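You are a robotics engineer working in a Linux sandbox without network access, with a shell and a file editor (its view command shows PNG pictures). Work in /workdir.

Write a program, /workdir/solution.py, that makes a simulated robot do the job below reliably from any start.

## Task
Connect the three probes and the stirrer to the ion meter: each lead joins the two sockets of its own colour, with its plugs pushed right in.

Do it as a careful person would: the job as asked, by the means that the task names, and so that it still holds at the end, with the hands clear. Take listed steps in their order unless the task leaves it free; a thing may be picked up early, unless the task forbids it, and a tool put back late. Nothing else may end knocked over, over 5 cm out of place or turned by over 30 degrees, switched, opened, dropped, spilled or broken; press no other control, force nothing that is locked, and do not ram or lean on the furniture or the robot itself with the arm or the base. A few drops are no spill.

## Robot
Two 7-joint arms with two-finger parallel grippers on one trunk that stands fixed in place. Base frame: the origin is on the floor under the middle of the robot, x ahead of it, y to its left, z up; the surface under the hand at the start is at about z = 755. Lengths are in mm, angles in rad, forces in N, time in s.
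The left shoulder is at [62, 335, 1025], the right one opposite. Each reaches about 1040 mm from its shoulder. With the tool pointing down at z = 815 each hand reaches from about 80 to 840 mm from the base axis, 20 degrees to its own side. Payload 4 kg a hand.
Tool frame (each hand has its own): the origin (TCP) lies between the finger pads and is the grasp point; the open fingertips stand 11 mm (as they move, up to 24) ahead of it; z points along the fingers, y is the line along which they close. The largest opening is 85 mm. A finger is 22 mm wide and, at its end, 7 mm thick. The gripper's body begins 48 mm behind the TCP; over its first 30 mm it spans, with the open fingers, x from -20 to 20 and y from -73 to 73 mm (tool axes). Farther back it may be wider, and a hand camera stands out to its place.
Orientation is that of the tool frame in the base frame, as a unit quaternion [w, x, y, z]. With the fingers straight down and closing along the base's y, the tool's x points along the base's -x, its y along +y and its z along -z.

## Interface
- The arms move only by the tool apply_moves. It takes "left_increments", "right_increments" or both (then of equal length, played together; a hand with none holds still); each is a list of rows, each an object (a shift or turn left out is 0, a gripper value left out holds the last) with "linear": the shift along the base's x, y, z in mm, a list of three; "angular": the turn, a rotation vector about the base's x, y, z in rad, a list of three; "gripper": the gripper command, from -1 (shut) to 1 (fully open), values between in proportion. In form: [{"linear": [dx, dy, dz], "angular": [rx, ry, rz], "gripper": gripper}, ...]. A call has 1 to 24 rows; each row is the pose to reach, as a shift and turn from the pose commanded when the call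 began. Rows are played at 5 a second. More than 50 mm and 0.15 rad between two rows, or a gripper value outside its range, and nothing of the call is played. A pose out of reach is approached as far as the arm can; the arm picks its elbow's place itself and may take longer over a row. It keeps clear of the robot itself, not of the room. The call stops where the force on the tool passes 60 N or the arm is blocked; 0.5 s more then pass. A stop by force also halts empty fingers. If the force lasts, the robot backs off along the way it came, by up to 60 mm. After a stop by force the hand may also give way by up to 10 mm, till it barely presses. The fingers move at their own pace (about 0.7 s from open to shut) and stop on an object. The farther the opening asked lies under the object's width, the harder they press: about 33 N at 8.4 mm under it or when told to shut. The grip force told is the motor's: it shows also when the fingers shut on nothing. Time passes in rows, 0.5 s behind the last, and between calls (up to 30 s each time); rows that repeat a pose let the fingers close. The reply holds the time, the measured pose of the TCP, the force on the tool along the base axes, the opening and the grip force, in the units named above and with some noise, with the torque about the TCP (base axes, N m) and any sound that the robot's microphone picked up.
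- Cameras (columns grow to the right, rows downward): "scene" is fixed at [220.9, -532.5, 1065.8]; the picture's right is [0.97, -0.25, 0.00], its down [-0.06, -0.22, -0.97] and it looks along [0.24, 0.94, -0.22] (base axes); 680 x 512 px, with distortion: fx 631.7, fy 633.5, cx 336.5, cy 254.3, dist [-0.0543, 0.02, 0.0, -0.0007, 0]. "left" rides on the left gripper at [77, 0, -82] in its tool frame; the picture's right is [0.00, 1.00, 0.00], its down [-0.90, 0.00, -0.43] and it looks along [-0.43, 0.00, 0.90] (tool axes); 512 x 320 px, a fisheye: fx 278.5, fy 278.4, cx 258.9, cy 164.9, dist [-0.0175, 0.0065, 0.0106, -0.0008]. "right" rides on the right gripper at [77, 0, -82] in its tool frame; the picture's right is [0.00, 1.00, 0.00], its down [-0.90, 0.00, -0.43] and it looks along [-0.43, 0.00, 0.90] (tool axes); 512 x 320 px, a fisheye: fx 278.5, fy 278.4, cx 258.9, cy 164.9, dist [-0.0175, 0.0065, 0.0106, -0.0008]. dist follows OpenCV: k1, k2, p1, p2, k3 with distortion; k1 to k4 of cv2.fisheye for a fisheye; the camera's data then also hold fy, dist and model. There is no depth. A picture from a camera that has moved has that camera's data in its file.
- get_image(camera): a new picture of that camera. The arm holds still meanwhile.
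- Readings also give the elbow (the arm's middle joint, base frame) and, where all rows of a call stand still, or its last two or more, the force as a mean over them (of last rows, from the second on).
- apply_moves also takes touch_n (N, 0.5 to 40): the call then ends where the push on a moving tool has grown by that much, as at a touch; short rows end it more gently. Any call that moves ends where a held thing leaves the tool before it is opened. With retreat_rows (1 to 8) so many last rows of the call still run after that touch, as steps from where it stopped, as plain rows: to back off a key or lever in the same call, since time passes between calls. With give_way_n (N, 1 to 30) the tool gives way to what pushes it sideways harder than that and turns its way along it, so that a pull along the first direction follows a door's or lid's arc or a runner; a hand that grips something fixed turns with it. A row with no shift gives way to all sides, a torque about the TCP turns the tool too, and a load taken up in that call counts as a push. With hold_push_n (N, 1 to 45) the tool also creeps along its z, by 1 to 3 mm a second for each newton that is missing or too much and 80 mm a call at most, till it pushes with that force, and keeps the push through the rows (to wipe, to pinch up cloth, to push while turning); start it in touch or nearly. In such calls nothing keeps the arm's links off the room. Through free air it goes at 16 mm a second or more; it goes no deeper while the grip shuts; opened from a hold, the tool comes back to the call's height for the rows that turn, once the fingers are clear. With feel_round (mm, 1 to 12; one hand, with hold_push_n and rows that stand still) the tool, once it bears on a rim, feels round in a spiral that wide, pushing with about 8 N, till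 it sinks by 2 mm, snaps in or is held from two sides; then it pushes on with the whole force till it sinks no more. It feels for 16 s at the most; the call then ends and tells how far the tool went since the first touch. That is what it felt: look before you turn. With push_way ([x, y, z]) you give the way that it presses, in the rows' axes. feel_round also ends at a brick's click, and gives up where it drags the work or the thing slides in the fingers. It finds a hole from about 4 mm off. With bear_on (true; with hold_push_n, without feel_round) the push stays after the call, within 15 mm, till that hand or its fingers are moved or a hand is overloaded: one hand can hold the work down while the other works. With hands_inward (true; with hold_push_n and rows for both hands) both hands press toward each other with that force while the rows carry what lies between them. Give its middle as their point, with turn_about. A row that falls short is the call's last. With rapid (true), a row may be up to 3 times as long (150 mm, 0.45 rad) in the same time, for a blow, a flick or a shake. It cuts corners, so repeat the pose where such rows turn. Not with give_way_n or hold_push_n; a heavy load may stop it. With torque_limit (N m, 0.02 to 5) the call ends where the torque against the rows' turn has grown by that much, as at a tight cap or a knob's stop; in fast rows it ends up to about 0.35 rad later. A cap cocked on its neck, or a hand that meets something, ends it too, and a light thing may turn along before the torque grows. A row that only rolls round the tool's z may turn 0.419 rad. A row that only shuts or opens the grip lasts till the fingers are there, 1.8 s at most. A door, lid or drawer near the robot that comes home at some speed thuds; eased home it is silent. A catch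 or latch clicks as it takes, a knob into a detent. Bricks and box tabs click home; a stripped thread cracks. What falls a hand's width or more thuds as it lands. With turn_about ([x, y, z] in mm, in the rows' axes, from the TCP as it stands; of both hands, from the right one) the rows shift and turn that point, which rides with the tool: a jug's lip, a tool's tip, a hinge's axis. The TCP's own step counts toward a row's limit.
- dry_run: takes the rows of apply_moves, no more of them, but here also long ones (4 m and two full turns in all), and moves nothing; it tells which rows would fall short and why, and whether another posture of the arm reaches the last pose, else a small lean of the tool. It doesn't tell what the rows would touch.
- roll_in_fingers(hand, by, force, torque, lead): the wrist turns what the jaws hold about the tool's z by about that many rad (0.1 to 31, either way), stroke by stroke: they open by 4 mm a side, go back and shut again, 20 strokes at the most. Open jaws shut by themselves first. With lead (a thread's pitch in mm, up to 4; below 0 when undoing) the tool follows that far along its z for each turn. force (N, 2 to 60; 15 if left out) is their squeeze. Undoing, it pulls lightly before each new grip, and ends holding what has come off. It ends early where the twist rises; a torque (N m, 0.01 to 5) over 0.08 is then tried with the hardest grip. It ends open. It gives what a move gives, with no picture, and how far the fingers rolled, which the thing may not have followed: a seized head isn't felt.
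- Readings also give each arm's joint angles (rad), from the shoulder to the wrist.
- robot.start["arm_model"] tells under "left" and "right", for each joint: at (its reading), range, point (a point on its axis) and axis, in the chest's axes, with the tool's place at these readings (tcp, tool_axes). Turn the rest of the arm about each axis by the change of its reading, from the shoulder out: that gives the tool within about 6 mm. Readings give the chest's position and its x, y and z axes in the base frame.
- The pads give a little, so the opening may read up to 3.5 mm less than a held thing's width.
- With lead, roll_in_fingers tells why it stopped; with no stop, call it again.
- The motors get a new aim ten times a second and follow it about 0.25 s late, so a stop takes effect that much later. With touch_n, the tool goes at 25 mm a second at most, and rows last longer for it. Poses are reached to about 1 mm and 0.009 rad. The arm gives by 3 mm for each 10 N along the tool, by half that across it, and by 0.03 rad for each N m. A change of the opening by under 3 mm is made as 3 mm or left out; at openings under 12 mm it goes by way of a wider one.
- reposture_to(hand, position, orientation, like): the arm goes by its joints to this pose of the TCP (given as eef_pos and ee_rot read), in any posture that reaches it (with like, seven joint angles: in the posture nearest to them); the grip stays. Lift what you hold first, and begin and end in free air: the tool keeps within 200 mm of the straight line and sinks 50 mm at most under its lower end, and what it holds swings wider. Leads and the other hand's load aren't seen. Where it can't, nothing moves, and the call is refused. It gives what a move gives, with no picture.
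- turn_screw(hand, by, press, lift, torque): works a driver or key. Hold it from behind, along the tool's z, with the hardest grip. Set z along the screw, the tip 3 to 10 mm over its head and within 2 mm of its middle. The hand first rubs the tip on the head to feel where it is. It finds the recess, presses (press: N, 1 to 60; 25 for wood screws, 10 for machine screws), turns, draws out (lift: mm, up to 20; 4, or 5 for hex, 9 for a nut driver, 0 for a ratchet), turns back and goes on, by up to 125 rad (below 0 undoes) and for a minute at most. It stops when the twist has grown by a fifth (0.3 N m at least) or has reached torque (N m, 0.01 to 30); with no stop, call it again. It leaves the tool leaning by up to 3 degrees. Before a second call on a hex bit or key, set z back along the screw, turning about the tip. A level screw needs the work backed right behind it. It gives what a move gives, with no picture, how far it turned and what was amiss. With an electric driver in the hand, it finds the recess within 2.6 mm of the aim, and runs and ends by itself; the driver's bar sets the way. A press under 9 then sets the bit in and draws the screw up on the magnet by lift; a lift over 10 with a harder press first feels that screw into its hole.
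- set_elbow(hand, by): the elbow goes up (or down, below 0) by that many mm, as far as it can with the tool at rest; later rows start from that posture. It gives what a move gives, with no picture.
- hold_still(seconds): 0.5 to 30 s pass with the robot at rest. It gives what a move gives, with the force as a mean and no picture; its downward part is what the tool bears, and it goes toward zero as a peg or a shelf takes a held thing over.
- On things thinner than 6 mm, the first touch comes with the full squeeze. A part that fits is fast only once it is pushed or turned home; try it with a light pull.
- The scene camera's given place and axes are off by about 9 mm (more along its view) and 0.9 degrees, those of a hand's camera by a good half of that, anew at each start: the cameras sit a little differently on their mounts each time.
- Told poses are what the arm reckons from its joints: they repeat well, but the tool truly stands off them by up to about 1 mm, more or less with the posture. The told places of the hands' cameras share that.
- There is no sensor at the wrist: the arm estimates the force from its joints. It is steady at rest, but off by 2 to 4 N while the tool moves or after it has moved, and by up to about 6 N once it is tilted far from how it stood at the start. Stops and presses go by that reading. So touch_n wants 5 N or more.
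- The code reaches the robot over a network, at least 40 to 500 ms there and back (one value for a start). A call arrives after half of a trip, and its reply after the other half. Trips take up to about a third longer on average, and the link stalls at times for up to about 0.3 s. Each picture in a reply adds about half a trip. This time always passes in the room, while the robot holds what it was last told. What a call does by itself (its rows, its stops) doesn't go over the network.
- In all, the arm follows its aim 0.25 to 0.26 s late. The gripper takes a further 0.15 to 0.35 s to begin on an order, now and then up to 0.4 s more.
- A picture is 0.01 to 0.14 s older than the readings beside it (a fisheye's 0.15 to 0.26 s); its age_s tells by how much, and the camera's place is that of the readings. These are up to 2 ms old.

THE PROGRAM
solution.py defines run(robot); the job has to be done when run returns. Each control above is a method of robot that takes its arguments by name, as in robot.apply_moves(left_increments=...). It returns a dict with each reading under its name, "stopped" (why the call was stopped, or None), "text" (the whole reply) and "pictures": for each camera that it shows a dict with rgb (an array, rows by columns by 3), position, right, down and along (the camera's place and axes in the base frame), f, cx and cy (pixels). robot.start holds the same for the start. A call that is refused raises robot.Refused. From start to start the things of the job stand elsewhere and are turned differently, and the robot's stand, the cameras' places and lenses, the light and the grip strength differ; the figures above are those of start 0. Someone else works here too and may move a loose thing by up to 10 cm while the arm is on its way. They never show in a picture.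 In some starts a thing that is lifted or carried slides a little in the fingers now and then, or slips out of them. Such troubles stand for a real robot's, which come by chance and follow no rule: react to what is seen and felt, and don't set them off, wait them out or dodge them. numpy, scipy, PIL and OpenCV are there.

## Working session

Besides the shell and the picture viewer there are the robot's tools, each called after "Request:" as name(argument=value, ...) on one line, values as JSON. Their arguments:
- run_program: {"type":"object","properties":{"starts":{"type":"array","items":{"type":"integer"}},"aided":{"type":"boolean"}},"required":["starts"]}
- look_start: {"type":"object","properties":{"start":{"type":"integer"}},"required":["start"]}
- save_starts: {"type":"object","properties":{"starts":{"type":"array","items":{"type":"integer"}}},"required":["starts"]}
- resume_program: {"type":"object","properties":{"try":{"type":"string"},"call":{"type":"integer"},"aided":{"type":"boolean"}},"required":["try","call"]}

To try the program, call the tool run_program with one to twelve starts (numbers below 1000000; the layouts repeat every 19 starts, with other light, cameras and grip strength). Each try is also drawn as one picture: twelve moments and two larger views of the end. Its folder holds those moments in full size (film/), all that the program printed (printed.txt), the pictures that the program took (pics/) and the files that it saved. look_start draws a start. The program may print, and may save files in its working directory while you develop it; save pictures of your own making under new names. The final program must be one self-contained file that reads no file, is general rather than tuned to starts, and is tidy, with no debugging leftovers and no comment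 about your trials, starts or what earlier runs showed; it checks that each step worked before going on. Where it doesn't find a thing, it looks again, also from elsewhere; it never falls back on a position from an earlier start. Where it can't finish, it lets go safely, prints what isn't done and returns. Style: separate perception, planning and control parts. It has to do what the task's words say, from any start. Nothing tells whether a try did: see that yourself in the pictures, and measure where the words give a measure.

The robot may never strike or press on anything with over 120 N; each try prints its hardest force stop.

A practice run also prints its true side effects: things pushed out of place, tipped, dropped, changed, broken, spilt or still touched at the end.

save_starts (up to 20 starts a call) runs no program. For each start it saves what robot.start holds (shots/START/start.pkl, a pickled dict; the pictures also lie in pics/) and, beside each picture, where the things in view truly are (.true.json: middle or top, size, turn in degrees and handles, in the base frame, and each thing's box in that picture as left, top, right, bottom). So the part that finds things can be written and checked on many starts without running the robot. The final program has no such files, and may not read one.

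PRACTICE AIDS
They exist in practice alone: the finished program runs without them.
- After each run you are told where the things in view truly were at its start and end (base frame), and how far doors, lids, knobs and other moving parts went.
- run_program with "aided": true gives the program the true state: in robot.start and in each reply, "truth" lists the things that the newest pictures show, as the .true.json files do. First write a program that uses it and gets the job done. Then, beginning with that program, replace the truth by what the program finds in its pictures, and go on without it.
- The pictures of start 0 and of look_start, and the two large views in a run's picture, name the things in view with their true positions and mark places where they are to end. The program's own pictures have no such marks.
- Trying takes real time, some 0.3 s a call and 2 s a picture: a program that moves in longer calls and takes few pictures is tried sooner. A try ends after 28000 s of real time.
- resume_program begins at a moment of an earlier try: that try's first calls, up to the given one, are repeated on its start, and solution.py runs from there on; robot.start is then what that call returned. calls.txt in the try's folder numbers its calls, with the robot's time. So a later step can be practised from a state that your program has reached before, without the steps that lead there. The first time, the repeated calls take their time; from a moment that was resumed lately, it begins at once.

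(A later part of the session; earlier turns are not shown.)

```bash
cd /workdir && wc -l src/* && cat build.sh && cat src/0_head.py && cat src/2_planning.py
```

```text
   59 src/0_head.py
  444 src/1_perception.py
  524 src/2_planning.py
  301 src/3_control.py
  476 src/4_task.py
 1804 total
#!/bin/bash
# build.sh [extra dev files]: development build with the logging wrapper
cd /workdir; cat src/[0-4]_*.py "$@" dev/debug.py > solution.py
"""Connects three probes and a stirrer to an ion meter with four coloured leads.

Lengths are in mm, forces in N and angles in rad, all in the robot's base frame.
"""
from collections import Counter, namedtuple
from contextlib import contextmanager
from itertools import islice, product, takewhile

import cv2
import numpy as np
from scipy.optimize import least_squares
from scipy.sparse.csgraph import connected_components, dijkstra
from scipy.spatial.distance import cdist
from scipy.spatial.transform import Rotation

rad = np.radians
UP = np.array([0.0, 0.0, 1.0])
BENCH_Z = 755.0
COLOURS = ("blue", "green", "yellow", "red")

# A plug, from its tip: steel pin, coloured barrel, black sleeve, cord.
PIN_LENGTH = 9.0
BARREL_LENGTH = 26.5
BARREL_RADIUS = 7.0
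SLEEVE_LENGTH = 10.0
GRIP_HEIGHT = 6.0
PLUG_REST_Z = BENCH_Z + GRIP_HEIGHT
CORD_LENGTH = 450.0
CORD_THICKNESS = 4.4

# The hand camera's place in the tool frame.
CAMERA_AT = np.array([77.0, 0.0, -82.0])


def unit(v):
    v = np.asarray(v, float)
    return v / (np.linalg.norm(v) + 1e-12)


def heading(angle):
    return np.array([np.cos(angle), np.sin(angle), 0.0])


def bearing(v):
    return float(np.arctan2(v[1], v[0]))


def turn(vector):
    return cv2.Rodrigues(np.asarray(vector, float))[0]


def turn_between(start, end):
    return Rotation.from_matrix(end @ start.T).as_rotvec()


def ramp(value, low, high):
    return np.clip((value - low) / (high - low), 0.0, 1.0)


# ======================================================================
# Planning
# ======================================================================

def attitude(yaw, tilt=0.0, toward=None):
    """The tool's axes when its x heads at yaw and its fingers then lean toward a heading."""
    x = heading(yaw)
    hinge = np.cross(heading(yaw if toward is None else toward), UP)
    return turn(hinge * tilt) @ np.column_stack([x, np.cross(-UP, x), -UP])


def shifted(pose, shift):
    return pose[0] + shift, pose[1]


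def straight_path(start, end, step):
    """Poses from one (place, axes) to another."""
    shift, rotation = end[0] - start[0], turn_between(start[1], end[1])
    count = int(np.clip(np.ceil(max(np.linalg.norm(shift) / step, np.linalg.norm(rotation) / 0.11)), 1, 21))
    return [(start[0] + shift * t, turn(rotation * t) @ start[1]) for t in np.linspace(0, 1, count + 1)[1:]]


def viewing_pose(target, distance, toward, slant, roll, depth):
    """The tool pose whose camera sees the target along a line of sight.

    The line heads toward a bearing and slants from the vertical. With no roll about it the camera
    is on the far side of the hand. Depth is the angle from the tool's z to the line of sight.
    """
    sight = heading(toward) * np.sin(slant) - UP * np.cos(slant)
    axes = turn(-sight * roll) @ attitude(toward, slant + depth)
    return target - sight * distance - axes @ CAMERA_AT, axes


class Kinematics:
    """The arm's model: where the tool is in a posture, and which postures reach a pose."""

    TRAVEL_WEIGHTS = np.array([0.6, 1.0, 0.6, 1.0, 0.8, 1.2, 0.3])
    JOINT_GIVE = np.array([1.1e-6] * 4 + [0.65e-6] * 3)  # rad per N mm
    TOOL_GIVE = 0.23  # mm per N
    HARDEST_PUSH = 42.0
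    LONGEST_LEAD = 32.0

    def __init__(self, start, side):
        model = start["arm_model"][side]
        chest_axes, chest = np.array(start["chest axes"]).T, np.array(start["chest position"])
        self.at, self.range = np.array(model["at"]), np.array(model["range"])
        self.points = np.array(model["point"]) @ chest_axes.T + chest
        self.spins = np.array([unit(chest_axes @ axis) for axis in model["axis"]])
        self.tool = chest_axes @ model["tcp"] + chest, chest_axes @ np.array(model["tool_axes"]).T
        (tip, self.upright_axes), points, spins = self.forward(np.zeros(7))
        self.signs = np.sign(spins[:, 1] + spins[:, 2])
        self.shoulder = np.r_[points[0, :2], points[1, 2]]
        self.upper, self.fore, self.hand = np.diff([*points[1::2, 2], tip[2]])

    def forward(self, posture):
        """The tool's pose, and a point and the axis of each joint."""
        axes, shift, points, spins = np.eye(3), np.zeros(3), [], []
        for point, spin, angle in zip(self.points, self.spins, posture - self.at):
            points.append(axes @ point + shift)
            spins.append(axes @ spin)
            axes = axes @ turn(spin * angle)
            shift = points[-1] - axes @ point
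        return (axes @ self.tool[0] + shift, axes @ self.tool[1]), np.array(points), np.array(spins)

    def give(self, posture, force):
        """How far the aim has to lie ahead of a blocked tool for it to push with that force."""
        (place, _), points, spins = self.forward(posture)
        slopes = np.cross(spins, place - points)
        return slopes.T @ (slopes @ force * self.JOINT_GIVE) + force * self.TOOL_GIVE

    def twist(self, posture, force, point):
        """How far the aim has to be turned for the tool to stay as it is while it pushes at a point."""
        _, points, spins = self.forward(posture)
        return 1.4 * spins.T @ (np.cross(spins, point - points) @ force * self.JOINT_GIVE)

    def strongest(self, posture, way):
        """The hardest push along a way: an arm whose aim lies too far ahead of its tool stops as blocked."""
        return min(self.HARDEST_PUSH, self.LONGEST_LEAD / np.linalg.norm(self.give(posture, way)))

    def body(self, posture):
        """Balls (x, y, z, radius) that fill the arm and its hand."""
        pose, points, _ = self.forward(posture)
        links = np.vstack([np.linspace(points[1], points[3], 8), np.linspace(points[3], points[5], 8)])
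        return np.vstack([np.c_[links, np.full(len(links), 52.0)], hand_balls(pose)])

    def span(self, pose):
        return pose[0] - pose[1][:, 2] * self.hand - self.shoulder

    def reaches(self, pose):
        return 256 < np.linalg.norm(self.span(pose)) < self.upper + self.fore - 15

    def can_take(self, *poses):
        return all(len(self.postures(pose)[0]) for pose in poses)

    def postures(self, pose):
        """Postures with a raised elbow that reach the pose, and how awkward each is."""
        span = self.span(pose)
        length = np.linalg.norm(span)
        bend = np.arccos(np.clip((length**2 - self.upper**2 - self.fore**2) / (2 * self.upper * self.fore), -1, 1))
        rise = np.arctan2(self.fore * np.sin(bend), self.upper + self.fore * np.cos(bend))
        found, costs = [], []
        for swivel in np.linspace(-0.48, 0.48, 8) if self.reaches(pose) else ():
            hinge = turn(unit(span) * swivel) @ unit(np.cross(UP, span))
            along = turn(-hinge * rise) @ unit(span)
            if abs(self.shoulder[1] + along[1] * self.upper) > 470:
                continue
            upper = np.column_stack([np.cross(hinge, along), hinge, along])
            wrist = (upper @ turn([0, bend, 0])).T @ pose[1] @ self.upright_axes.T
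            for first in self.spherical(upper):
                for last in self.spherical(wrist):
                    posture = np.r_[first, bend, last] * self.signs
                    room = np.delete(self.range[:, 1] - np.abs(posture), 3)
                    if room.min() > 0.2:
                        found.append(posture)
                        costs.append(4 * swivel**2 + 3 * np.sum(np.maximum(0.8 - room, 0)) + 0.3 * abs(posture[0]))
        return np.array(found), np.array(costs)

    @staticmethod
    def spherical(axes):
        """The two sets of angles of a roll, bend, roll joint that give these axes."""
        for sign in (1, -1):
            yield (np.arctan2(sign * axes[1, 2], sign * axes[0, 2]), sign * np.arccos(np.clip(axes[2, 2], -1, 1)),
                   np.arctan2(sign * axes[2, 1], -sign * axes[2, 0]))

    def refine(self, posture, pose):
        for _ in range(8):
            (place, axes), points, spins = self.forward(posture)
            slopes = np.vstack([np.cross(spins, place - points).T / 300, spins.T])
            error = np.r_[(pose[0] - place) / 300, turn_between(axes, pose[1])]
            change = slopes.T @ np.linalg.solve(slopes @ slopes.T + 1e-3 * np.eye(6), error)
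            posture = posture + change * min(1.0, 0.15 / (np.abs(change).max() + 1e-9))
        return posture

    def choose(self, posture, poses, room, other_arm):
        """The posture for the first pose that makes the way through all poses easiest, or None."""
        ahead, ahead_costs = None, None
        for pose in reversed(poses):
            found, costs = self.postures(pose)
            if not len(found):
                return None
            if ahead is not None:
                costs = costs + np.min(2 * self.travel(found[:, None], ahead[None]) + ahead_costs, axis=1)
            ahead, ahead_costs = found, costs
        crowding = np.array([max(110 - room.elbow_room(self.body(goal), other_arm), 0) / 15 for goal in ahead])
        return self.refine(ahead[np.argmin(ahead_costs + crowding + self.travel(ahead, posture))], poses[0])

    def way(self, start, end, straight, detour, stride):
        """Postures from one to another; none if they leave the joints' range.

        The TCP keeps to the straight line or to the joints' own arc, and swings out by the detour.
        """
        first, last = self.forward(start)[0][0], self.forward(end)[0][0]
        length = np.linalg.norm(last - first) + 2 * np.linalg.norm(detour)
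        count = int(np.ceil(max(self.travel(start, end) / 0.6, length / stride, 1 + np.any(detour))))
        postures = [start]
        for t in np.linspace(0, 1, count + 1)[1:-1]:
            posture = start + (end - start) * t
            place, axes = self.forward(posture)[0]
            place = (first + (last - first) * t if straight else place) + np.sin(np.pi * t) ** 0.5 * np.array(detour)
            span = self.span((place, axes))
            place = place + unit(span) * max(262 - np.linalg.norm(span), 0)
            postures.append(self.refine(posture, (place, axes)))
            if np.any(np.abs(postures[-1] - self.range.mean(axis=1)) > np.ptp(self.range, axis=1) / 2 - 0.02):
                return []
        return postures + [end]

    def travel(self, start, end):
        return np.linalg.norm((end - start) * self.TRAVEL_WEIGHTS, axis=-1)


def hand_outline():
    """Points on the hand and its wrist in the tool frame, with the fingers 22 mm apart."""
    def box(low, high):
        ticks = [np.linspace(a, b, int((b - a) / 12) + 2) for a, b in zip(low, high)]
        return np.stack(np.meshgrid(*ticks), axis=-1).reshape(-1, 3)

    points = [box((-11, -19, -12), (11, 19, 24)), box((38, -22, -118), (99, 22, -84)),
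              box((46, -45, -167), (81, 45, -146)), box((-56, -22, -122), (-25, 22, -85))]
    for z in range(-88, -12, 8):
        half_x, half_y = np.interp(z, (-25, -12), (20, 11)), np.interp(z, (-58, -12), (68, 24))
        points.append(box((-half_x, -half_y, z), (half_x, half_y, z)))
    for z in range(-350, -95, 18):
        points.append([heading(a) * (40 if z > -150 else 48) + UP * z for a in rad(np.arange(0, 360, 30))])
    return np.unique(np.vstack(points), axis=0)


HAND = hand_outline()
HAND_BALLS = np.array([(0, 0, 5, 24), (0, 32, -62, 38), (0, -32, -62, 38), (72, 0, -100, 34), (60, 0, -155, 46),
                       *((0, 0, z, 48) for z in range(-110, -351, -40))], float)


def hand_balls(pose):
    return np.c_[pose[0] + HAND_BALLS[:, :3] @ pose[1].T, HAND_BALLS[:, 3]]


def gap_between(balls, others):
    distances = np.linalg.norm(balls[:, None, :3] - others[None, :, :3], axis=2)
    return float(np.min(distances - balls[:, None, 3] - others[None, :, 3]))


class Room:
    """What is known of the things on the bench, and how near a hand comes to them."""

    def __init__(self):
        self.meter, self.stand, self.neighbour = ion_meter(), probe_stand(), chromatograph()
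        self.front, self.left = 0.0, 600.0

    @property
    def instruments(self):
        return [thing for thing in (self.meter, self.stand, self.neighbour) if thing.pose is not None]

    def distances(self, points):
        """How far each point is from the instruments and from the wall on the left."""
        nearest = self.left - points[:, 1]
        for instrument in self.instruments:
            own = instrument.to_own(points)
            for low, high in instrument.all_boxes(stub=BARREL_LENGTH + SLEEVE_LENGTH + 15):
                outside = np.maximum(low - own, own - high)
                distance = np.linalg.norm(np.maximum(outside, 0), axis=1) + np.minimum(outside.max(axis=1), 0)
                nearest = np.minimum(nearest, distance)
        return nearest

    def clearance(self, pose, opening=22.0):
        spread = np.where(HAND[:, 2] > -50, np.sign(HAND[:, 1]) * (opening - 22) / 2, 0)
        return self.distances(pose[0] + (HAND + np.outer(spread, [0, 1, 0])) @ pose[1].T).min()

    def elbow_room(self, body, other_arm):
        """How far an arm keeps from the other arm, and its links from the things on the bench."""
        links = body[:-len(HAND_BALLS)]
        return min(gap_between(body, other_arm), np.min(self.distances(links[:, :3]) - links[:, 3]) + 20)

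    def anchor(self, colour):
        """Where a lead's cord leaves the plug that is already in, or None."""
        for instrument in (self.meter, self.stand):
            if colour in instrument.plugged:
                socket = instrument.socket(colour)
                return socket.place - socket.inward * (BARREL_LENGTH + SLEEVE_LENGTH)
        return None

    def hanging_cords(self):
        """Balls along the cords that arch from the probes down to the bench and on to the meter."""
        balls = [np.array([[0.0, 0.0, 0.0, 0.0]])]
        for colour in self.stand.plugged - {"red"}:
            top, end = self.stand.socket(colour).place, self.meter.socket(colour).place
            foot = top + (end - top) * (0.5, 0.74, 0) - (122, 0, 0)
            arch = [top + (foot - top) * share + UP * up for share, up in ((0, 40), (0.25, 65), (0.65, -30), (1, -140))]
            balls += [np.c_[np.linspace(a, b, 6), np.full(6, CORD_THICKNESS)] for a, b in zip(arch, arch[1:])]
        return np.vstack(balls)

    def cord_clearance(self, pose):
        return gap_between(hand_balls(pose), self.hanging_cords())


DETOURS = [(0, 0, 0), (0, 0, 50), (-50, 0, 50), (0, 0, 110), (-70, 0, 110), (0, -70, 70), (0, 70, 70),
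           (60, 0, 90), (0, 0, 190), (-90, 0, 190), (-110, 0, 60), (-40, 110, 130)]


def safe_ways(kinematics, room, start, end, other_arm, anchor=None):
    """The ways between two postures that keep the hand clear and a held cord slack, best first."""
    ends = [kinematics.forward(posture)[0] for posture in (start, end)]
    elbows = np.array([kinematics.forward(posture)[1][3] for posture in (start, end)])
    low_elbow, wide_elbow = min(1230.0, elbows[:, 2].min() - 40), max(520.0, np.abs(elbows[:, 1]).max() + 20)
    apart = min(50.0, *(room.elbow_room(kinematics.body(posture), other_arm) - 8 for posture in (start, end)))
    margin = min(25.0, *(room.clearance(pose) - 3 for pose in ends))
    floor = min(BENCH_Z + 110, *(pose[0][2] - 12 for pose in ends))
    tether = np.inf if anchor is None else max(CORD_LENGTH - 50, *(np.linalg.norm(p - anchor) + 5 for p, _ in ends))
    berths = [(pose[0], room.cord_clearance(pose) - 5) for pose in ends]

    def fine(posture):
        pose, points, _ = kinematics.forward(posture)
        return (pose[0][2] > floor and room.clearance(pose) > margin and pose[0][0] > 180
                and points[3, 2] > low_elbow and abs(points[3, 1]) < wide_elbow
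                and room.elbow_room(kinematics.body(posture), other_arm) > apart
                and (anchor is None or np.linalg.norm(pose[0] - anchor) < tether))

    def snagging(posture):
        pose = kinematics.forward(posture)[0]
        berth = min(55.0, *(gap + 0.25 * np.linalg.norm(pose[0] - place) for place, gap in berths))
        return berth - room.cord_clearance(pose)

    stride, checks = (170, (0.2, 0.4, 0.6, 0.8, 0.99)) if anchor is None else (55, (0.5, 0.99))
    risky = []
    for detour, straight in product(DETOURS, (True, False)):
        way = kinematics.way(start, end, straight, detour, stride)
        postures = [a + (b - a) * t for a, b in zip(way, way[1:]) for t in checks]
        if way and all(map(fine, postures)):
            risk = max(map(snagging, postures))
            if risk > 0:
                risky.append((risk + np.linalg.norm(detour) / 20, way))
            else:
                yield way[1:]
    if risky: D('   risky way', ends[0][0], ends[1][0], 'risk %.0f' % min(r for r, _ in risky), 'ends', [round(g) for _, g in berths])
    yield from (way[1:] for _, way in sorted(risky, key=lambda choice: choice[0]))


FINGER_CORNER = np.array([-11.0, 0.0, 24.0])
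GRIP_TILT = rad(25)


class Hold:
    """How a plug that was taken from the bench sits in the tool frame, its pin to the camera's side.

    Fingertips that keep a rise above the bench pass over other cords, but hold a plug only well enough to move it.
    """

    def __init__(self, tilt=GRIP_TILT, rise=0.0):
        self.tilt, self.square = tilt, not rise
        self.axis = np.array([np.cos(tilt), 0.0, np.sin(tilt)])
        self.top = np.array([np.sin(tilt), 0.0, -np.cos(tilt)])
        back = np.interp(tilt, rad([0, 12]), [24, 16]) if rise else BARREL_LENGTH + 0.8 - GRIP_HEIGHT * np.tan(tilt)
        self.face = FINGER_CORNER + self.axis * back + self.top * (GRIP_HEIGHT - rise)

    @property
    def tip(self):
        return self.face + self.axis * PIN_LENGTH

    @property
    def fit(self):
        """Whether the fingers hold enough of the barrel to push it home, and stay behind its face."""
        back = (self.face - FINGER_CORNER) @ self.axis
        return self.square and 22 * np.cos(self.tilt) + 1.5 < back < min(31, 18.5 + GRIP_HEIGHT / np.tan(self.tilt))

    def pose(self, face, axes):
        """The tool pose that puts the barrel's face at that place."""
        return face - axes @ self.face, axes

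    def lying(self, face, yaw):
        return self.pose(face, attitude(yaw, self.tilt))

    def before(self, socket, axes, gap, shift=0.0):
        """The tool pose with the pin's tip that far in front of a socket."""
        return self.pose(socket.place - socket.inward * (PIN_LENGTH + gap) + shift, axes)


STAGING_GAPS = (55, 45, 35)


def staging_poses(kinematics, socket, hold, axes):
    """Poses on the way into a socket, from the farthest one at which the camera shows it."""
    poses = [hold.before(socket, axes, gap) for gap in (*STAGING_GAPS, 0) if gap < 20 + 90 * hold.tilt]
    return [pose for pose in poses if kinematics.can_take(pose)]


def insertion_attitudes(kinematics, room, instrument, colour, hold):
    """The tool's axes at a socket for each turn about the socket's axis that will do, with costs, best first."""
    socket, facing = instrument.socket(colour), instrument.pose[2]
    if socket.upright:
        toward = np.clip(rad(-25), facing - rad(25), facing)
        liked = attitude(toward + np.pi, np.pi / 2 - hold.tilt, toward)
    else:
        liked = attitude(facing, hold.tilt)
    found = []
    for roll in range(-56, 57, 7):
        axes = turn(socket.inward * rad(roll)) @ liked
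        poses = [hold.before(socket, axes, gap) for gap in (STAGING_GAPS[-1], 0, -PIN_LENGTH)]
        spans = [np.linalg.norm(kinematics.span(pose)) for pose in poses]
        if kinematics.can_take(*poses) and min(room.clearance(pose) for pose in poses) > 0.5:
            found.append((abs(roll) / 10 + max(max(spans) - 670, 0) / 15 + max(272 - min(spans), 0) / 8, axes))
    return sorted(found, key=lambda choice: choice[0])


def lookout_pose(kinematics, instrument, hold):
    """A pose that keeps a held plug above an instrument's height and shows the instrument past it."""
    height = max(high[2] for _, high in instrument.all_boxes(stub=BARREL_LENGTH))
    for tilt, back, side in ((42, 70, 0), (42, 70, -50), (34, 50, 0), (25, 25, 0), (15, 0, 0), (45, 90, -90)):
        face = instrument.to_room((-back, side, height + 45))
        pose = hold.pose(face, attitude(instrument.pose[2] - np.arctan(side / 130), rad(tilt)))
        if kinematics.can_take(pose):
            return pose
    return None


def brace_pose(kinematics, room, instrument, colour, posture, other_arm):
    """Where the shut fingers of the free hand can bear on an instrument's top, and its cost; or (None, inf)."""
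    choices = []
    for spot, tilt, swing, roll in product(instrument.bare_spots, range(20, 61, 10), range(-75, 76, 15), (0, 90, -90)):
        contact = instrument.to_room(spot)
        toward = bearing(contact - kinematics.shoulder) + rad(swing)
        axes = attitude(toward + rad(roll), rad(tilt), toward)
        pose = contact - axes @ (FINGER_CORNER if roll == 0 else (0, -np.sign(roll) * 7, FINGER_CORNER[2])), axes
        span = np.linalg.norm(kinematics.span(pose))
        if 280 < span < 712:
            cost = abs(spot[1] - instrument.sockets[colour].place[1]) / 14 + tilt / 30 + abs(roll) / 15
            cost += max(span - 670, 0) / 20
            choices.append((cost + max(80 - gap_between(hand_balls(pose), other_arm), 0) / 10, cost, pose))
    best, lowest = None, np.inf
    for least, cost, pose in sorted(choices, key=lambda choice: choice[0]):
        if least < lowest and room.clearance(shifted(pose, UP * 15), opening=0) > 11:
            goal = kinematics.choose(posture, [pose, shifted(pose, UP * 40)], room, other_arm)
            gap = -np.inf if goal is None else room.elbow_room(kinematics.body(goal), other_arm)
            cost += max(80 - gap, 0) / 10
            if gap > 35 and cost < lowest:
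                best, lowest = pose, cost
    return best, lowest


def plan_insertion(arm, room, instrument, colour, hold):
    """The tool's axes at a socket, and where the other hand is to brace the instrument. Either may be None."""
    socket, helper = instrument.socket(colour), arm.other
    best, lowest = (None, None), np.inf
    for cost, axes in insertion_attitudes(arm.kinematics, room, instrument, colour, hold):
        if socket.upright:
            return axes, None
        if cost + 1.5 < lowest:
            poses = [hold.before(socket, axes, gap) for gap in (STAGING_GAPS[-1], -PIN_LENGTH)]
            posture = arm.kinematics.choose(arm.posture, poses, room, helper.body)
            busy = np.vstack([arm.kinematics.body(arm.kinematics.refine(posture, pose)) for pose in poses])
            brace, extra = brace_pose(helper.kinematics, room, instrument, colour, helper.posture, busy)
            if cost + min(extra, 30) < lowest:
                best, lowest = (axes, brace), cost + min(extra, 30)
    return best


class Grasp:
    """A way to take a plug or a piece of cord. The fingers may meet it askew, and then turn it as they shut."""

    def __init__(self, plug, tilt, skew, offset=0.0, rise=0.0, cost=0.0):
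        self.plug, self.tilt, self.skew, self.offset, self.rise = plug, tilt, skew, offset, rise
        self.cost = cost + 6 * abs(skew) + 0.1 * abs(offset) + (6 + 4 * tilt if rise else 6 * abs(tilt - GRIP_TILT))
        self.opening = 22.0 + 36 * abs(np.tan(skew))
        self.yaw = plug.yaw + skew
        self.hold = Hold(tilt, rise)
        centre = plug.place + np.cross(UP, heading(self.yaw)) * offset
        self.pose = self.hold.lying(centre + heading(self.yaw) * BARREL_LENGTH / 2, self.yaw)

    def crowding(self, points):
        """How many square millimetres of other leads the fingertips would land on or sweep."""
        points = points - (self.pose[0] + self.pose[1] @ FINGER_CORNER)
        along, across, height = points @ heading(self.yaw), points @ self.pose[1][:, 1], points[:, 2]
        slope = np.tan(self.tilt)
        under = (height > 0.5) & (-along - 1 < height * slope) & ((along - 1) * slope < height) & (along < 23)
        return int(np.sum(under & (np.abs(across) < self.opening / 2 + 7)))


def plug_grasps(plug):
    stances = [(rad(tilt), 0.0) for tilt in (25, 38, 50, 12)] + [(rad(tilt), CORD_THICKNESS) for tilt in (0, 12, 25)]
    return [Grasp(plug, tilt, skew, offset, rise) for tilt, rise in stances
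            for skew in rad([0, 10, -10, 20, -20, 32, -32, 44, -44]) for offset in (0.0, 2.5, -2.5)]


def cord_grasps(room, cord, spared):
    """Ways to pinch a cord on the bench, best near its loose end, but not within a length that is spared."""
    for back in np.arange(spared, cord.along.max() - 70, 12.0):
        index = np.argmin(np.abs(cord.along.max() - back - cord.along) - 4 * cord.seen_twice)
        place, yaw, agreement = cord.piece(index)
        cost = (back - spared) / 15 + 8 * ramp(-agreement, -0.3, 0)
        for side, tilt, skew in product((0, np.pi), rad([25, 5, 45]), rad([0, 25, -25])):
            if place[0] > room.front + 18:
                yield Grasp(Plug(cord.colour, place, yaw + side), tilt, skew, cost=cost)


def choose_grasp(kinematics, room, grasps, other_leads):
    """The best of some grasps and its cost, or (None, inf)."""
    best, lowest = None, np.inf
    for grasp in grasps:
        above = shifted(grasp.pose, UP * 50)
        if grasp.cost < lowest and kinematics.reaches(grasp.pose):
            cost = grasp.cost + min(grasp.crowding(other_leads) / 2, 30)
            clear = min(room.clearance(pose, grasp.opening) for pose in (grasp.pose, above)) if cost < lowest else 0
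            cost += max(12 - clear, 0) * 0.8 + 0.08 * max(40 - room.cord_clearance(above), 0)
            if clear > 5 and cost < lowest and kinematics.can_take(grasp.pose, above):
                best, lowest = grasp, cost
    return best, lowest


def drag_poses(kinematics, room, grasp, cord, other_leads):
    """Where a pinched cord is lifted and then drawn, for its plug to trail into the open; or None."""
    pinch, lift = grasp.plug.place, UP * (45 + 0.3 * cord.hidden)
    slack = cord.along[cord.nearest(pinch)]
    trailing = cord.along.max() + cord.hidden - slack
    reach = np.zeros(3) if cord.anchor is None else pinch + lift - cord.anchor
    raised = shifted(grasp.pose, lift - unit(reach) * max(np.linalg.norm(reach) - slack, 0))
    choices = []
    for place in pinch + level_grid((-240, -240), (241, 241), 0, 20.0).reshape(-1, 3):
        if place[0] > room.front + 45 and (cord.anchor is None or np.linalg.norm(place + lift - cord.anchor) < slack):
            trail = cord.end - place
            rest = place + unit(trail) * min(trailing, np.linalg.norm(trail))
            cost = 0.1 * np.linalg.norm(place - pinch) + 2 * max(trailing + 40 - np.linalg.norm(trail), 0)
            cost += 4 * max(25 - room.clearance(Hold().lying(rest, bearing(trail))), 0)
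            cost += 3 * max(room.front + 70 - rest[0], 0)
            cost += 3 * (25 - np.linalg.norm(other_leads - rest, axis=1).min(initial=25))
            cost += 0.2 * np.sum(cdist(other_leads[::10], np.linspace(pinch, place, 8)).min(axis=1) < 35)
            swing = turn(UP * np.clip(np.arcsin(np.cross(unit(cord.end - pinch), unit(trail))[2]), -0.8, 0.8))
            choices.append((cost, (place + swing @ (grasp.pose[0] - pinch), swing @ grasp.pose[1])))
    for _, pose in sorted(choices, key=lambda choice: choice[0]):
        path = [raised, *straight_path(raised, shifted(pose, lift), 25)]
        if room.clearance(pose) > 10 and min(map(room.clearance, path)) > 4 and kinematics.can_take(pose, *path):
            return raised, path[-1]
    return None


def urgency(instrument, plug):
    """How much a plug ought to go first, since other plugs in the instrument will get in the hand's way."""
    stubs = [instrument.socket(c) for c in instrument.sockets if c != plug.colour and c not in instrument.plugged]
    nearest = min((np.linalg.norm(s.place - s.inward * 30 - plug.place) for s in stubs), default=np.inf)
    return 25 * ramp(-nearest, -170, -70)


def free_place(carrier, taker, room, hold, plug, other_leads, least_shift):
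    """A pose for one arm to lay a held plug down near where it lay, where an arm takes it easily; or None."""
    anchor = room.anchor(plug.colour)
    shifts = level_grid((-180, -180), (181, 181), 0, 15.0).reshape(-1, 3)
    shifts = shifts[np.linalg.norm(shifts, axis=1) >= least_shift]
    places = [(np.linalg.norm(shift) + 0.5 * max(shift @ heading(plug.yaw), 0) + 70 * abs(swing),
               plug.face + shift, plug.yaw + swing) for shift in shifts for swing in rad([0, 30, -30, 60, -60, 90, -90])]
    best, lowest = None, np.inf
    for cost, face, yaw in sorted(places, key=lambda place: place[0]):
        if cost > lowest:
            break
        tail = face - heading(yaw) * (BARREL_LENGTH + SLEEVE_LENGTH)
        if min(face[0], face[0] - 140 * np.cos(yaw)) < room.front + 40:
            continue
        if anchor is not None and np.linalg.norm(tail - anchor) > CORD_LENGTH - 40:
            continue
        cost += 8 * (25 - np.linalg.norm(other_leads - (face + tail) / 2, axis=1).min(initial=25))
        visits = [(kinematics, held.lying(face + UP * up, yaw))
                  for kinematics, held in ((carrier, hold), (taker, Hold())) for up in (0, 50)]
        cost += 1.5 * max(50 - room.cord_clearance(visits[-1][1]), 0)
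        if (cost < lowest and all(270 < np.linalg.norm(kinematics.span(pose)) < 700 for kinematics, pose in visits)
                and all(room.clearance(pose) > 22 and kinematics.can_take(pose) for kinematics, pose in visits)):
            best, lowest = visits[0][1], cost
    return best
```

```bash
cd /workdir && cat src/3_control.py
```

```text
# ======================================================================
# Control
# ======================================================================

TAUT_CORD = 10.0

# Where the pin is tried round a socket's reckoned place: across the fingers, and along them.
SEARCH = [(0, 0), (0, -2.5), (0, 2.5), (0, -4.8), (2.5, 0), (-2.5, 0), (0, 4.8)]

# How a plug is pushed until it goes home: lift and swing of its pin in degrees, and the most force.
PUSHES = [(1, 0, 26), (6, 0, 26), (-3, 0, 26), (12, 0, 26), (2, 4, 26), (2, -4, 26), (2, 0, 33), (19, 0, 26)]


class Setback(Exception):
    """A step did not work; the job looks again and goes on."""


class Link:
    """The robot, with its latest readings and the sounds that it has heard."""

    def __init__(self, robot):
        self.robot, self.readings, self.sounds = robot, dict(robot.start), []

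    def call(self, control, **arguments):
        """Gives the control's reply, or None if it is refused."""
        try:
            reply = getattr(self.robot, control)(**arguments)
        except self.robot.Refused:
            return None
        self.readings.update(reply)
        self.sounds += [line for line in reply["text"].splitlines() if "heard" in line]
        return reply

    def count(self, sound):
        return sum(line.count(sound) for line in self.sounds)


class Arm:
    """One arm with its gripper and its camera."""

    def __init__(self, link, side, room):
        self.link, self.side, self.room = link, side, room
        self.kinematics = Kinematics(link.robot.start, side)
        self.mount = np.zeros(6)
        self.calibrated = False
        self.other = None
        first = View(link.robot.start["pictures"][side], self.mount)
        self.tool_in_camera = first.told_axes @ (self.place - first.told_place), first.told_axes @ self.axes

    def reading(self, name):
        return self.link.readings[f"{self.side}_{name}"]

    @property
    def place(self):
        return np.array(self.reading("eef_pos"), float)

    @property
    def axes(self):
        w, x, y, z = self.reading("ee_rot")
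        return Rotation.from_quat([x, y, z, w]).as_matrix()

    @property
    def pose(self):
        return self.place, self.axes

    @property
    def posture(self):
        return np.array(self.reading("joint angles"), float)

    @property
    def body(self):
        return self.kinematics.body(self.posture)

    @property
    def force(self):
        return np.array(self.reading("contact_force"), float)

    @property
    def holds_plug(self):
        return 9 < self.reading("opening") < 20

    def play(self, poses, opening=None, **options):
        """Runs through up to 24 poses, counted from where the tool is. Tells why it stopped, if it did."""
        place, axes = self.pose
        rows = [{"linear": (p - place).tolist(), "angular": turn_between(axes, a).tolist()} for p, a in poses]
        if opening is not None:
            rows[0]["gripper"] = float(np.clip(opening / 42.5 - 1, -1, 1))
        reply = self.link.call("apply_moves", **{f"{self.side}_increments": rows}, **options)
        if reply is None:
            raise Setback(f"a move of the {self.side} hand was refused")
        return reply["stopped"]

    def go(self, pose, opening=None, step=20.0, rest=1, **options):
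        """A short move in a straight line."""
        path = straight_path(self.pose, pose, step)
        stopped = self.play(path + path[-1:] * rest, opening, **options)
        if stopped:
            raise Setback(f"the {self.side} hand was stopped: {stopped}")

    def settle(self, pose):
        """Goes to a pose near other things, stopping at a touch, and takes out what error is left."""
        for _ in range(4):
            self.go(pose, touch_n=14)
            if np.linalg.norm(self.place - pose[0]) < 0.6:
                return
        if np.linalg.norm(self.place - pose[0]) > 2.0:
            raise Setback(f"the {self.side} hand falls short of its aim")

    def touch_down(self, pose, beyond=7.0):
        """Lowers the hand to a pose and beyond, until it touches. Gives how far above the pose it came to rest."""
        self.settle(shifted(pose, UP * 16))
        self.play(straight_path(self.pose, shifted(pose, -UP * beyond), 4.0), touch_n=5)
        return self.place[2] - pose[0][2]

    def let_go(self):
        """Lowers what the fingers hold as far as the way is clear, opens them and rises."""
        path = straight_path(self.pose, shifted(self.pose, UP * (BENCH_Z + 22 - self.place[2])), 10.0)
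        path = list(takewhile(lambda pose: self.room.clearance(pose) > 3 and self.kinematics.reaches(pose), path))
        if path:
            self.play(path, touch_n=6)
        self.grip(28)
        self.go(shifted(self.pose, UP * 70), touch_n=15)

    def lean(self, force, axes=None, point=np.zeros(3), shift=0.0):
        """Makes a blocked point of the tool push by that much more, and turns the tool about it to these axes."""
        place, now = self.pose
        axes = now if axes is None else axes
        shift = shift + self.kinematics.give(self.posture, force)
        twist = self.kinematics.twist(self.posture, force, place + now @ point)
        end = place + (now - axes) @ point + shift, turn(twist) @ axes
        self.play(straight_path(self.pose, end, np.clip(np.linalg.norm(shift) / 1.9, 1, 8)) + [end])

    def bear_down(self, way, idle):
        """Leans on what the tool touches, as hard as the arm can. Tells whether the push holds."""
        for share in (1.0, 0.8):
            force = share * self.kinematics.strongest(self.posture, way)
            self.lean(way * (force + (self.force - idle) @ way))
            if (idle - self.force) @ way > 0.6 * force:
                return True
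        return False

    def relax(self, idle):
        """Takes the load off the tool, until it feels the force that it felt in free air."""
        for _ in range(5):
            if np.linalg.norm(self.force - idle) > 4.0:
                self.lean(0.9 * (self.force - idle))

    def grip(self, opening):
        """Sets the fingers and gives the opening that they come to."""
        self.play([self.pose] * 3, opening)
        for _ in range(3):
            before = self.reading("opening")
            self.play([self.pose])
            if abs(self.reading("opening") - before) < 0.4:
                break
        return self.reading("opening")

    def finds_way(self, pose, onward=(), anchor=None):
        """A long move by the joints, to the posture that suits the poses that are to follow. Tells if it got there."""
        for _ in range(3):
            start = self.posture
            goal = self.kinematics.choose(start, [pose, *onward], self.room, self.other.body)
            if goal is None:
                break
            for way in safe_ways(self.kinematics, self.room, start, goal, self.other.body, anchor):
                poses = [self.kinematics.forward(like)[0] for like in way[:-1]] + [pose]
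                if all(self.hop(*step) for step in zip(poses, way)):
                    return True
                if self.kinematics.travel(start, self.posture) > 0.05:
                    break
            else:
                break
        return False

    def travel(self, pose, **way):
        if not self.finds_way(pose, **way):
            raise Setback(f"the {self.side} arm finds no way to {np.round(pose[0])}")

    def reposture(self, pose, like):
        x, y, z, w = Rotation.from_matrix(pose[1]).as_quat().tolist()
        reply = self.link.call("reposture_to", hand=self.side, position=pose[0].tolist(), orientation=[w, x, y, z],
                               like=like.tolist())
        if reply is not None and reply["stopped"]:
            raise Setback(f"the {self.side} arm was stopped: {reply['stopped']}")

    def hop(self, pose, like):
        """One leg of a long move. Tells whether the arm got there. If it pulls a lead taut, it goes back."""
        before, pull = (self.pose, self.posture), np.linalg.norm(self.force)
        self.reposture(pose, like)
        if np.linalg.norm(self.force) > max(TAUT_CORD, pull):
            self.reposture(*before)
            raise Setback(f"the {self.side} hand pulls on a lead that is caught")
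        return np.linalg.norm(self.place - pose[0]) < 5 and np.linalg.norm(turn_between(self.axes, pose[1])) < 0.05

    def look(self, opening=None):
        """Takes a picture at rest, and notes any instrument in it that has been moved."""
        self.play([self.pose] * (1 if opening is None else 4), opening)
        view = View(self.link.call("get_image", camera=self.side)["pictures"][self.side], self.mount)
        for instrument in (self.room.meter, self.room.stand):
            if instrument.pose is not None:
                was = instrument.pose  # D(
                follow_instrument(instrument, view)
                if instrument.pose is not was: D('MOVED', instrument.name, was[:2], instrument.pose[:2], round(np.degrees(instrument.pose[2] - was[2])))
        return view

    def views_from(self, poses, opening=None):
        """Pictures from those of the poses that the arm gets to."""
        return (self.look(opening) for pose in poses if self.finds_way(pose))

    def pose_in(self, view):
        """Where the tool was when a picture was taken."""
        place, axes = self.tool_in_camera
        return view.told_place + view.told_axes.T @ place, view.told_axes.T @ axes


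class Insertion:
    """Puts the plug that an arm holds before a socket into it."""

    def __init__(self, arm, socket, hold, axes):
        self.arm, self.socket, self.hold, self.axes = arm, socket, hold, axes
        self.side, self.top = axes[:, 1], axes @ hold.top
        self.snaps = arm.link.count("snap")
        self.idle, self.line = arm.force, None

    @property
    def tip(self):
        return self.arm.place + self.arm.axes @ self.hold.tip

    @property
    def depth(self):
        return (self.tip - self.socket.place) @ self.socket.inward

    @property
    def snapped(self):
        return self.arm.link.count("snap") > self.snaps

    def push(self, force, axes):
        """Brings the push to that force. The hand yields sideways, but not where the plug could tip over in it."""
        load, inward = self.arm.force - self.idle, self.socket.inward
        aside = load @ self.side - np.clip(load @ self.side, -2, 2)
        drift = 0.0 if self.line is None else (self.tip - self.line) @ self.top
        self.arm.lean(inward * (force + load @ inward) + self.side * 0.7 * aside, axes, self.hold.tip, -self.top * drift)
        self.trace = getattr(self, 'trace', []) + ['%.1f@%.0f' % (self.depth, (self.idle - self.arm.force) @ inward)]  # D(

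    def note(self, *what):  # D(
        B = np.array([self.socket.inward, self.side, self.top])  # D(
        D('   ', *what, *self.trace, 'tip', (B @ (self.tip - self.socket.place))[1:], 'F', (B @ (self.arm.force - self.idle))[1:], TH(self.colour, self.arm, self.hold)); self.trace = []

    def feel(self):
        """Tries the pin round the socket's place. Tells whether it has sunk in, and not passed by a probe."""
        for aside, over in SEARCH:
            shift = self.side * aside + self.top * over
            self.arm.settle(self.hold.before(self.socket, self.axes, 3, shift))
            self.idle, self.line = self.arm.force, None
            self.arm.go(self.hold.before(self.socket, self.axes, -3, shift), step=2)
            self.push(6, self.axes)
            self.line, touched = self.tip, self.depth
            for force in (10, 14):
                if not self.snapped:
                    self.push(force, self.axes)
            self.note('feel', aside, over)  # D(
            if self.snapped or touched < 7 and self.depth > min(touched + 0.4, 2.9):
                return True
            self.arm.relax(self.idle)
            self.arm.go(shifted(self.arm.pose, -self.socket.inward * max(8, self.depth + 4)))
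        return False

    def drive_home(self):
        """Pushes harder and harder until the plug snaps in. One that jams is eased, turned and pushed again."""
        arm, hold = self.arm, self.hold
        strongest = arm.kinematics.strongest(arm.posture, self.socket.inward)
        force = 14
        for number, (lift, swing, most) in enumerate(PUSHES):
            axes = self.axes @ turn(np.cross(hold.axis, hold.top) * rad(lift) + hold.top * rad(swing))
            pose, most = hold.before(self.socket, axes, -5), min(most, strongest)
            if number and (arm.room.clearance(pose) < 0 or not arm.kinematics.can_take(pose)):
                continue
            for force in (*np.arange(force + 4, most - 1, 4.0), most, most):
                snapped = self.snapped
                self.push(force, axes)
                if snapped or not -1 < self.depth < 15:
                    self.note('SNAP' if self.snapped else 'LOST', lift, swing)  # D(
                    return
            if self.snapped:
                self.note('SNAP', lift, swing)  # D(
                return
            self.note('JAM', lift, swing)  # D(
            self.push(7, axes)
            force = 3
        hold.square = False

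    def run(self):
        """Tells whether the plug has snapped in. If it has not, the hand has drawn back with it."""
        if self.feel():
            self.drive_home()
            self.arm.relax(self.idle)
        if not self.snapped:
            self.arm.go(self.hold.before(self.socket, self.arm.axes, 25), step=5)
        return self.snapped
```

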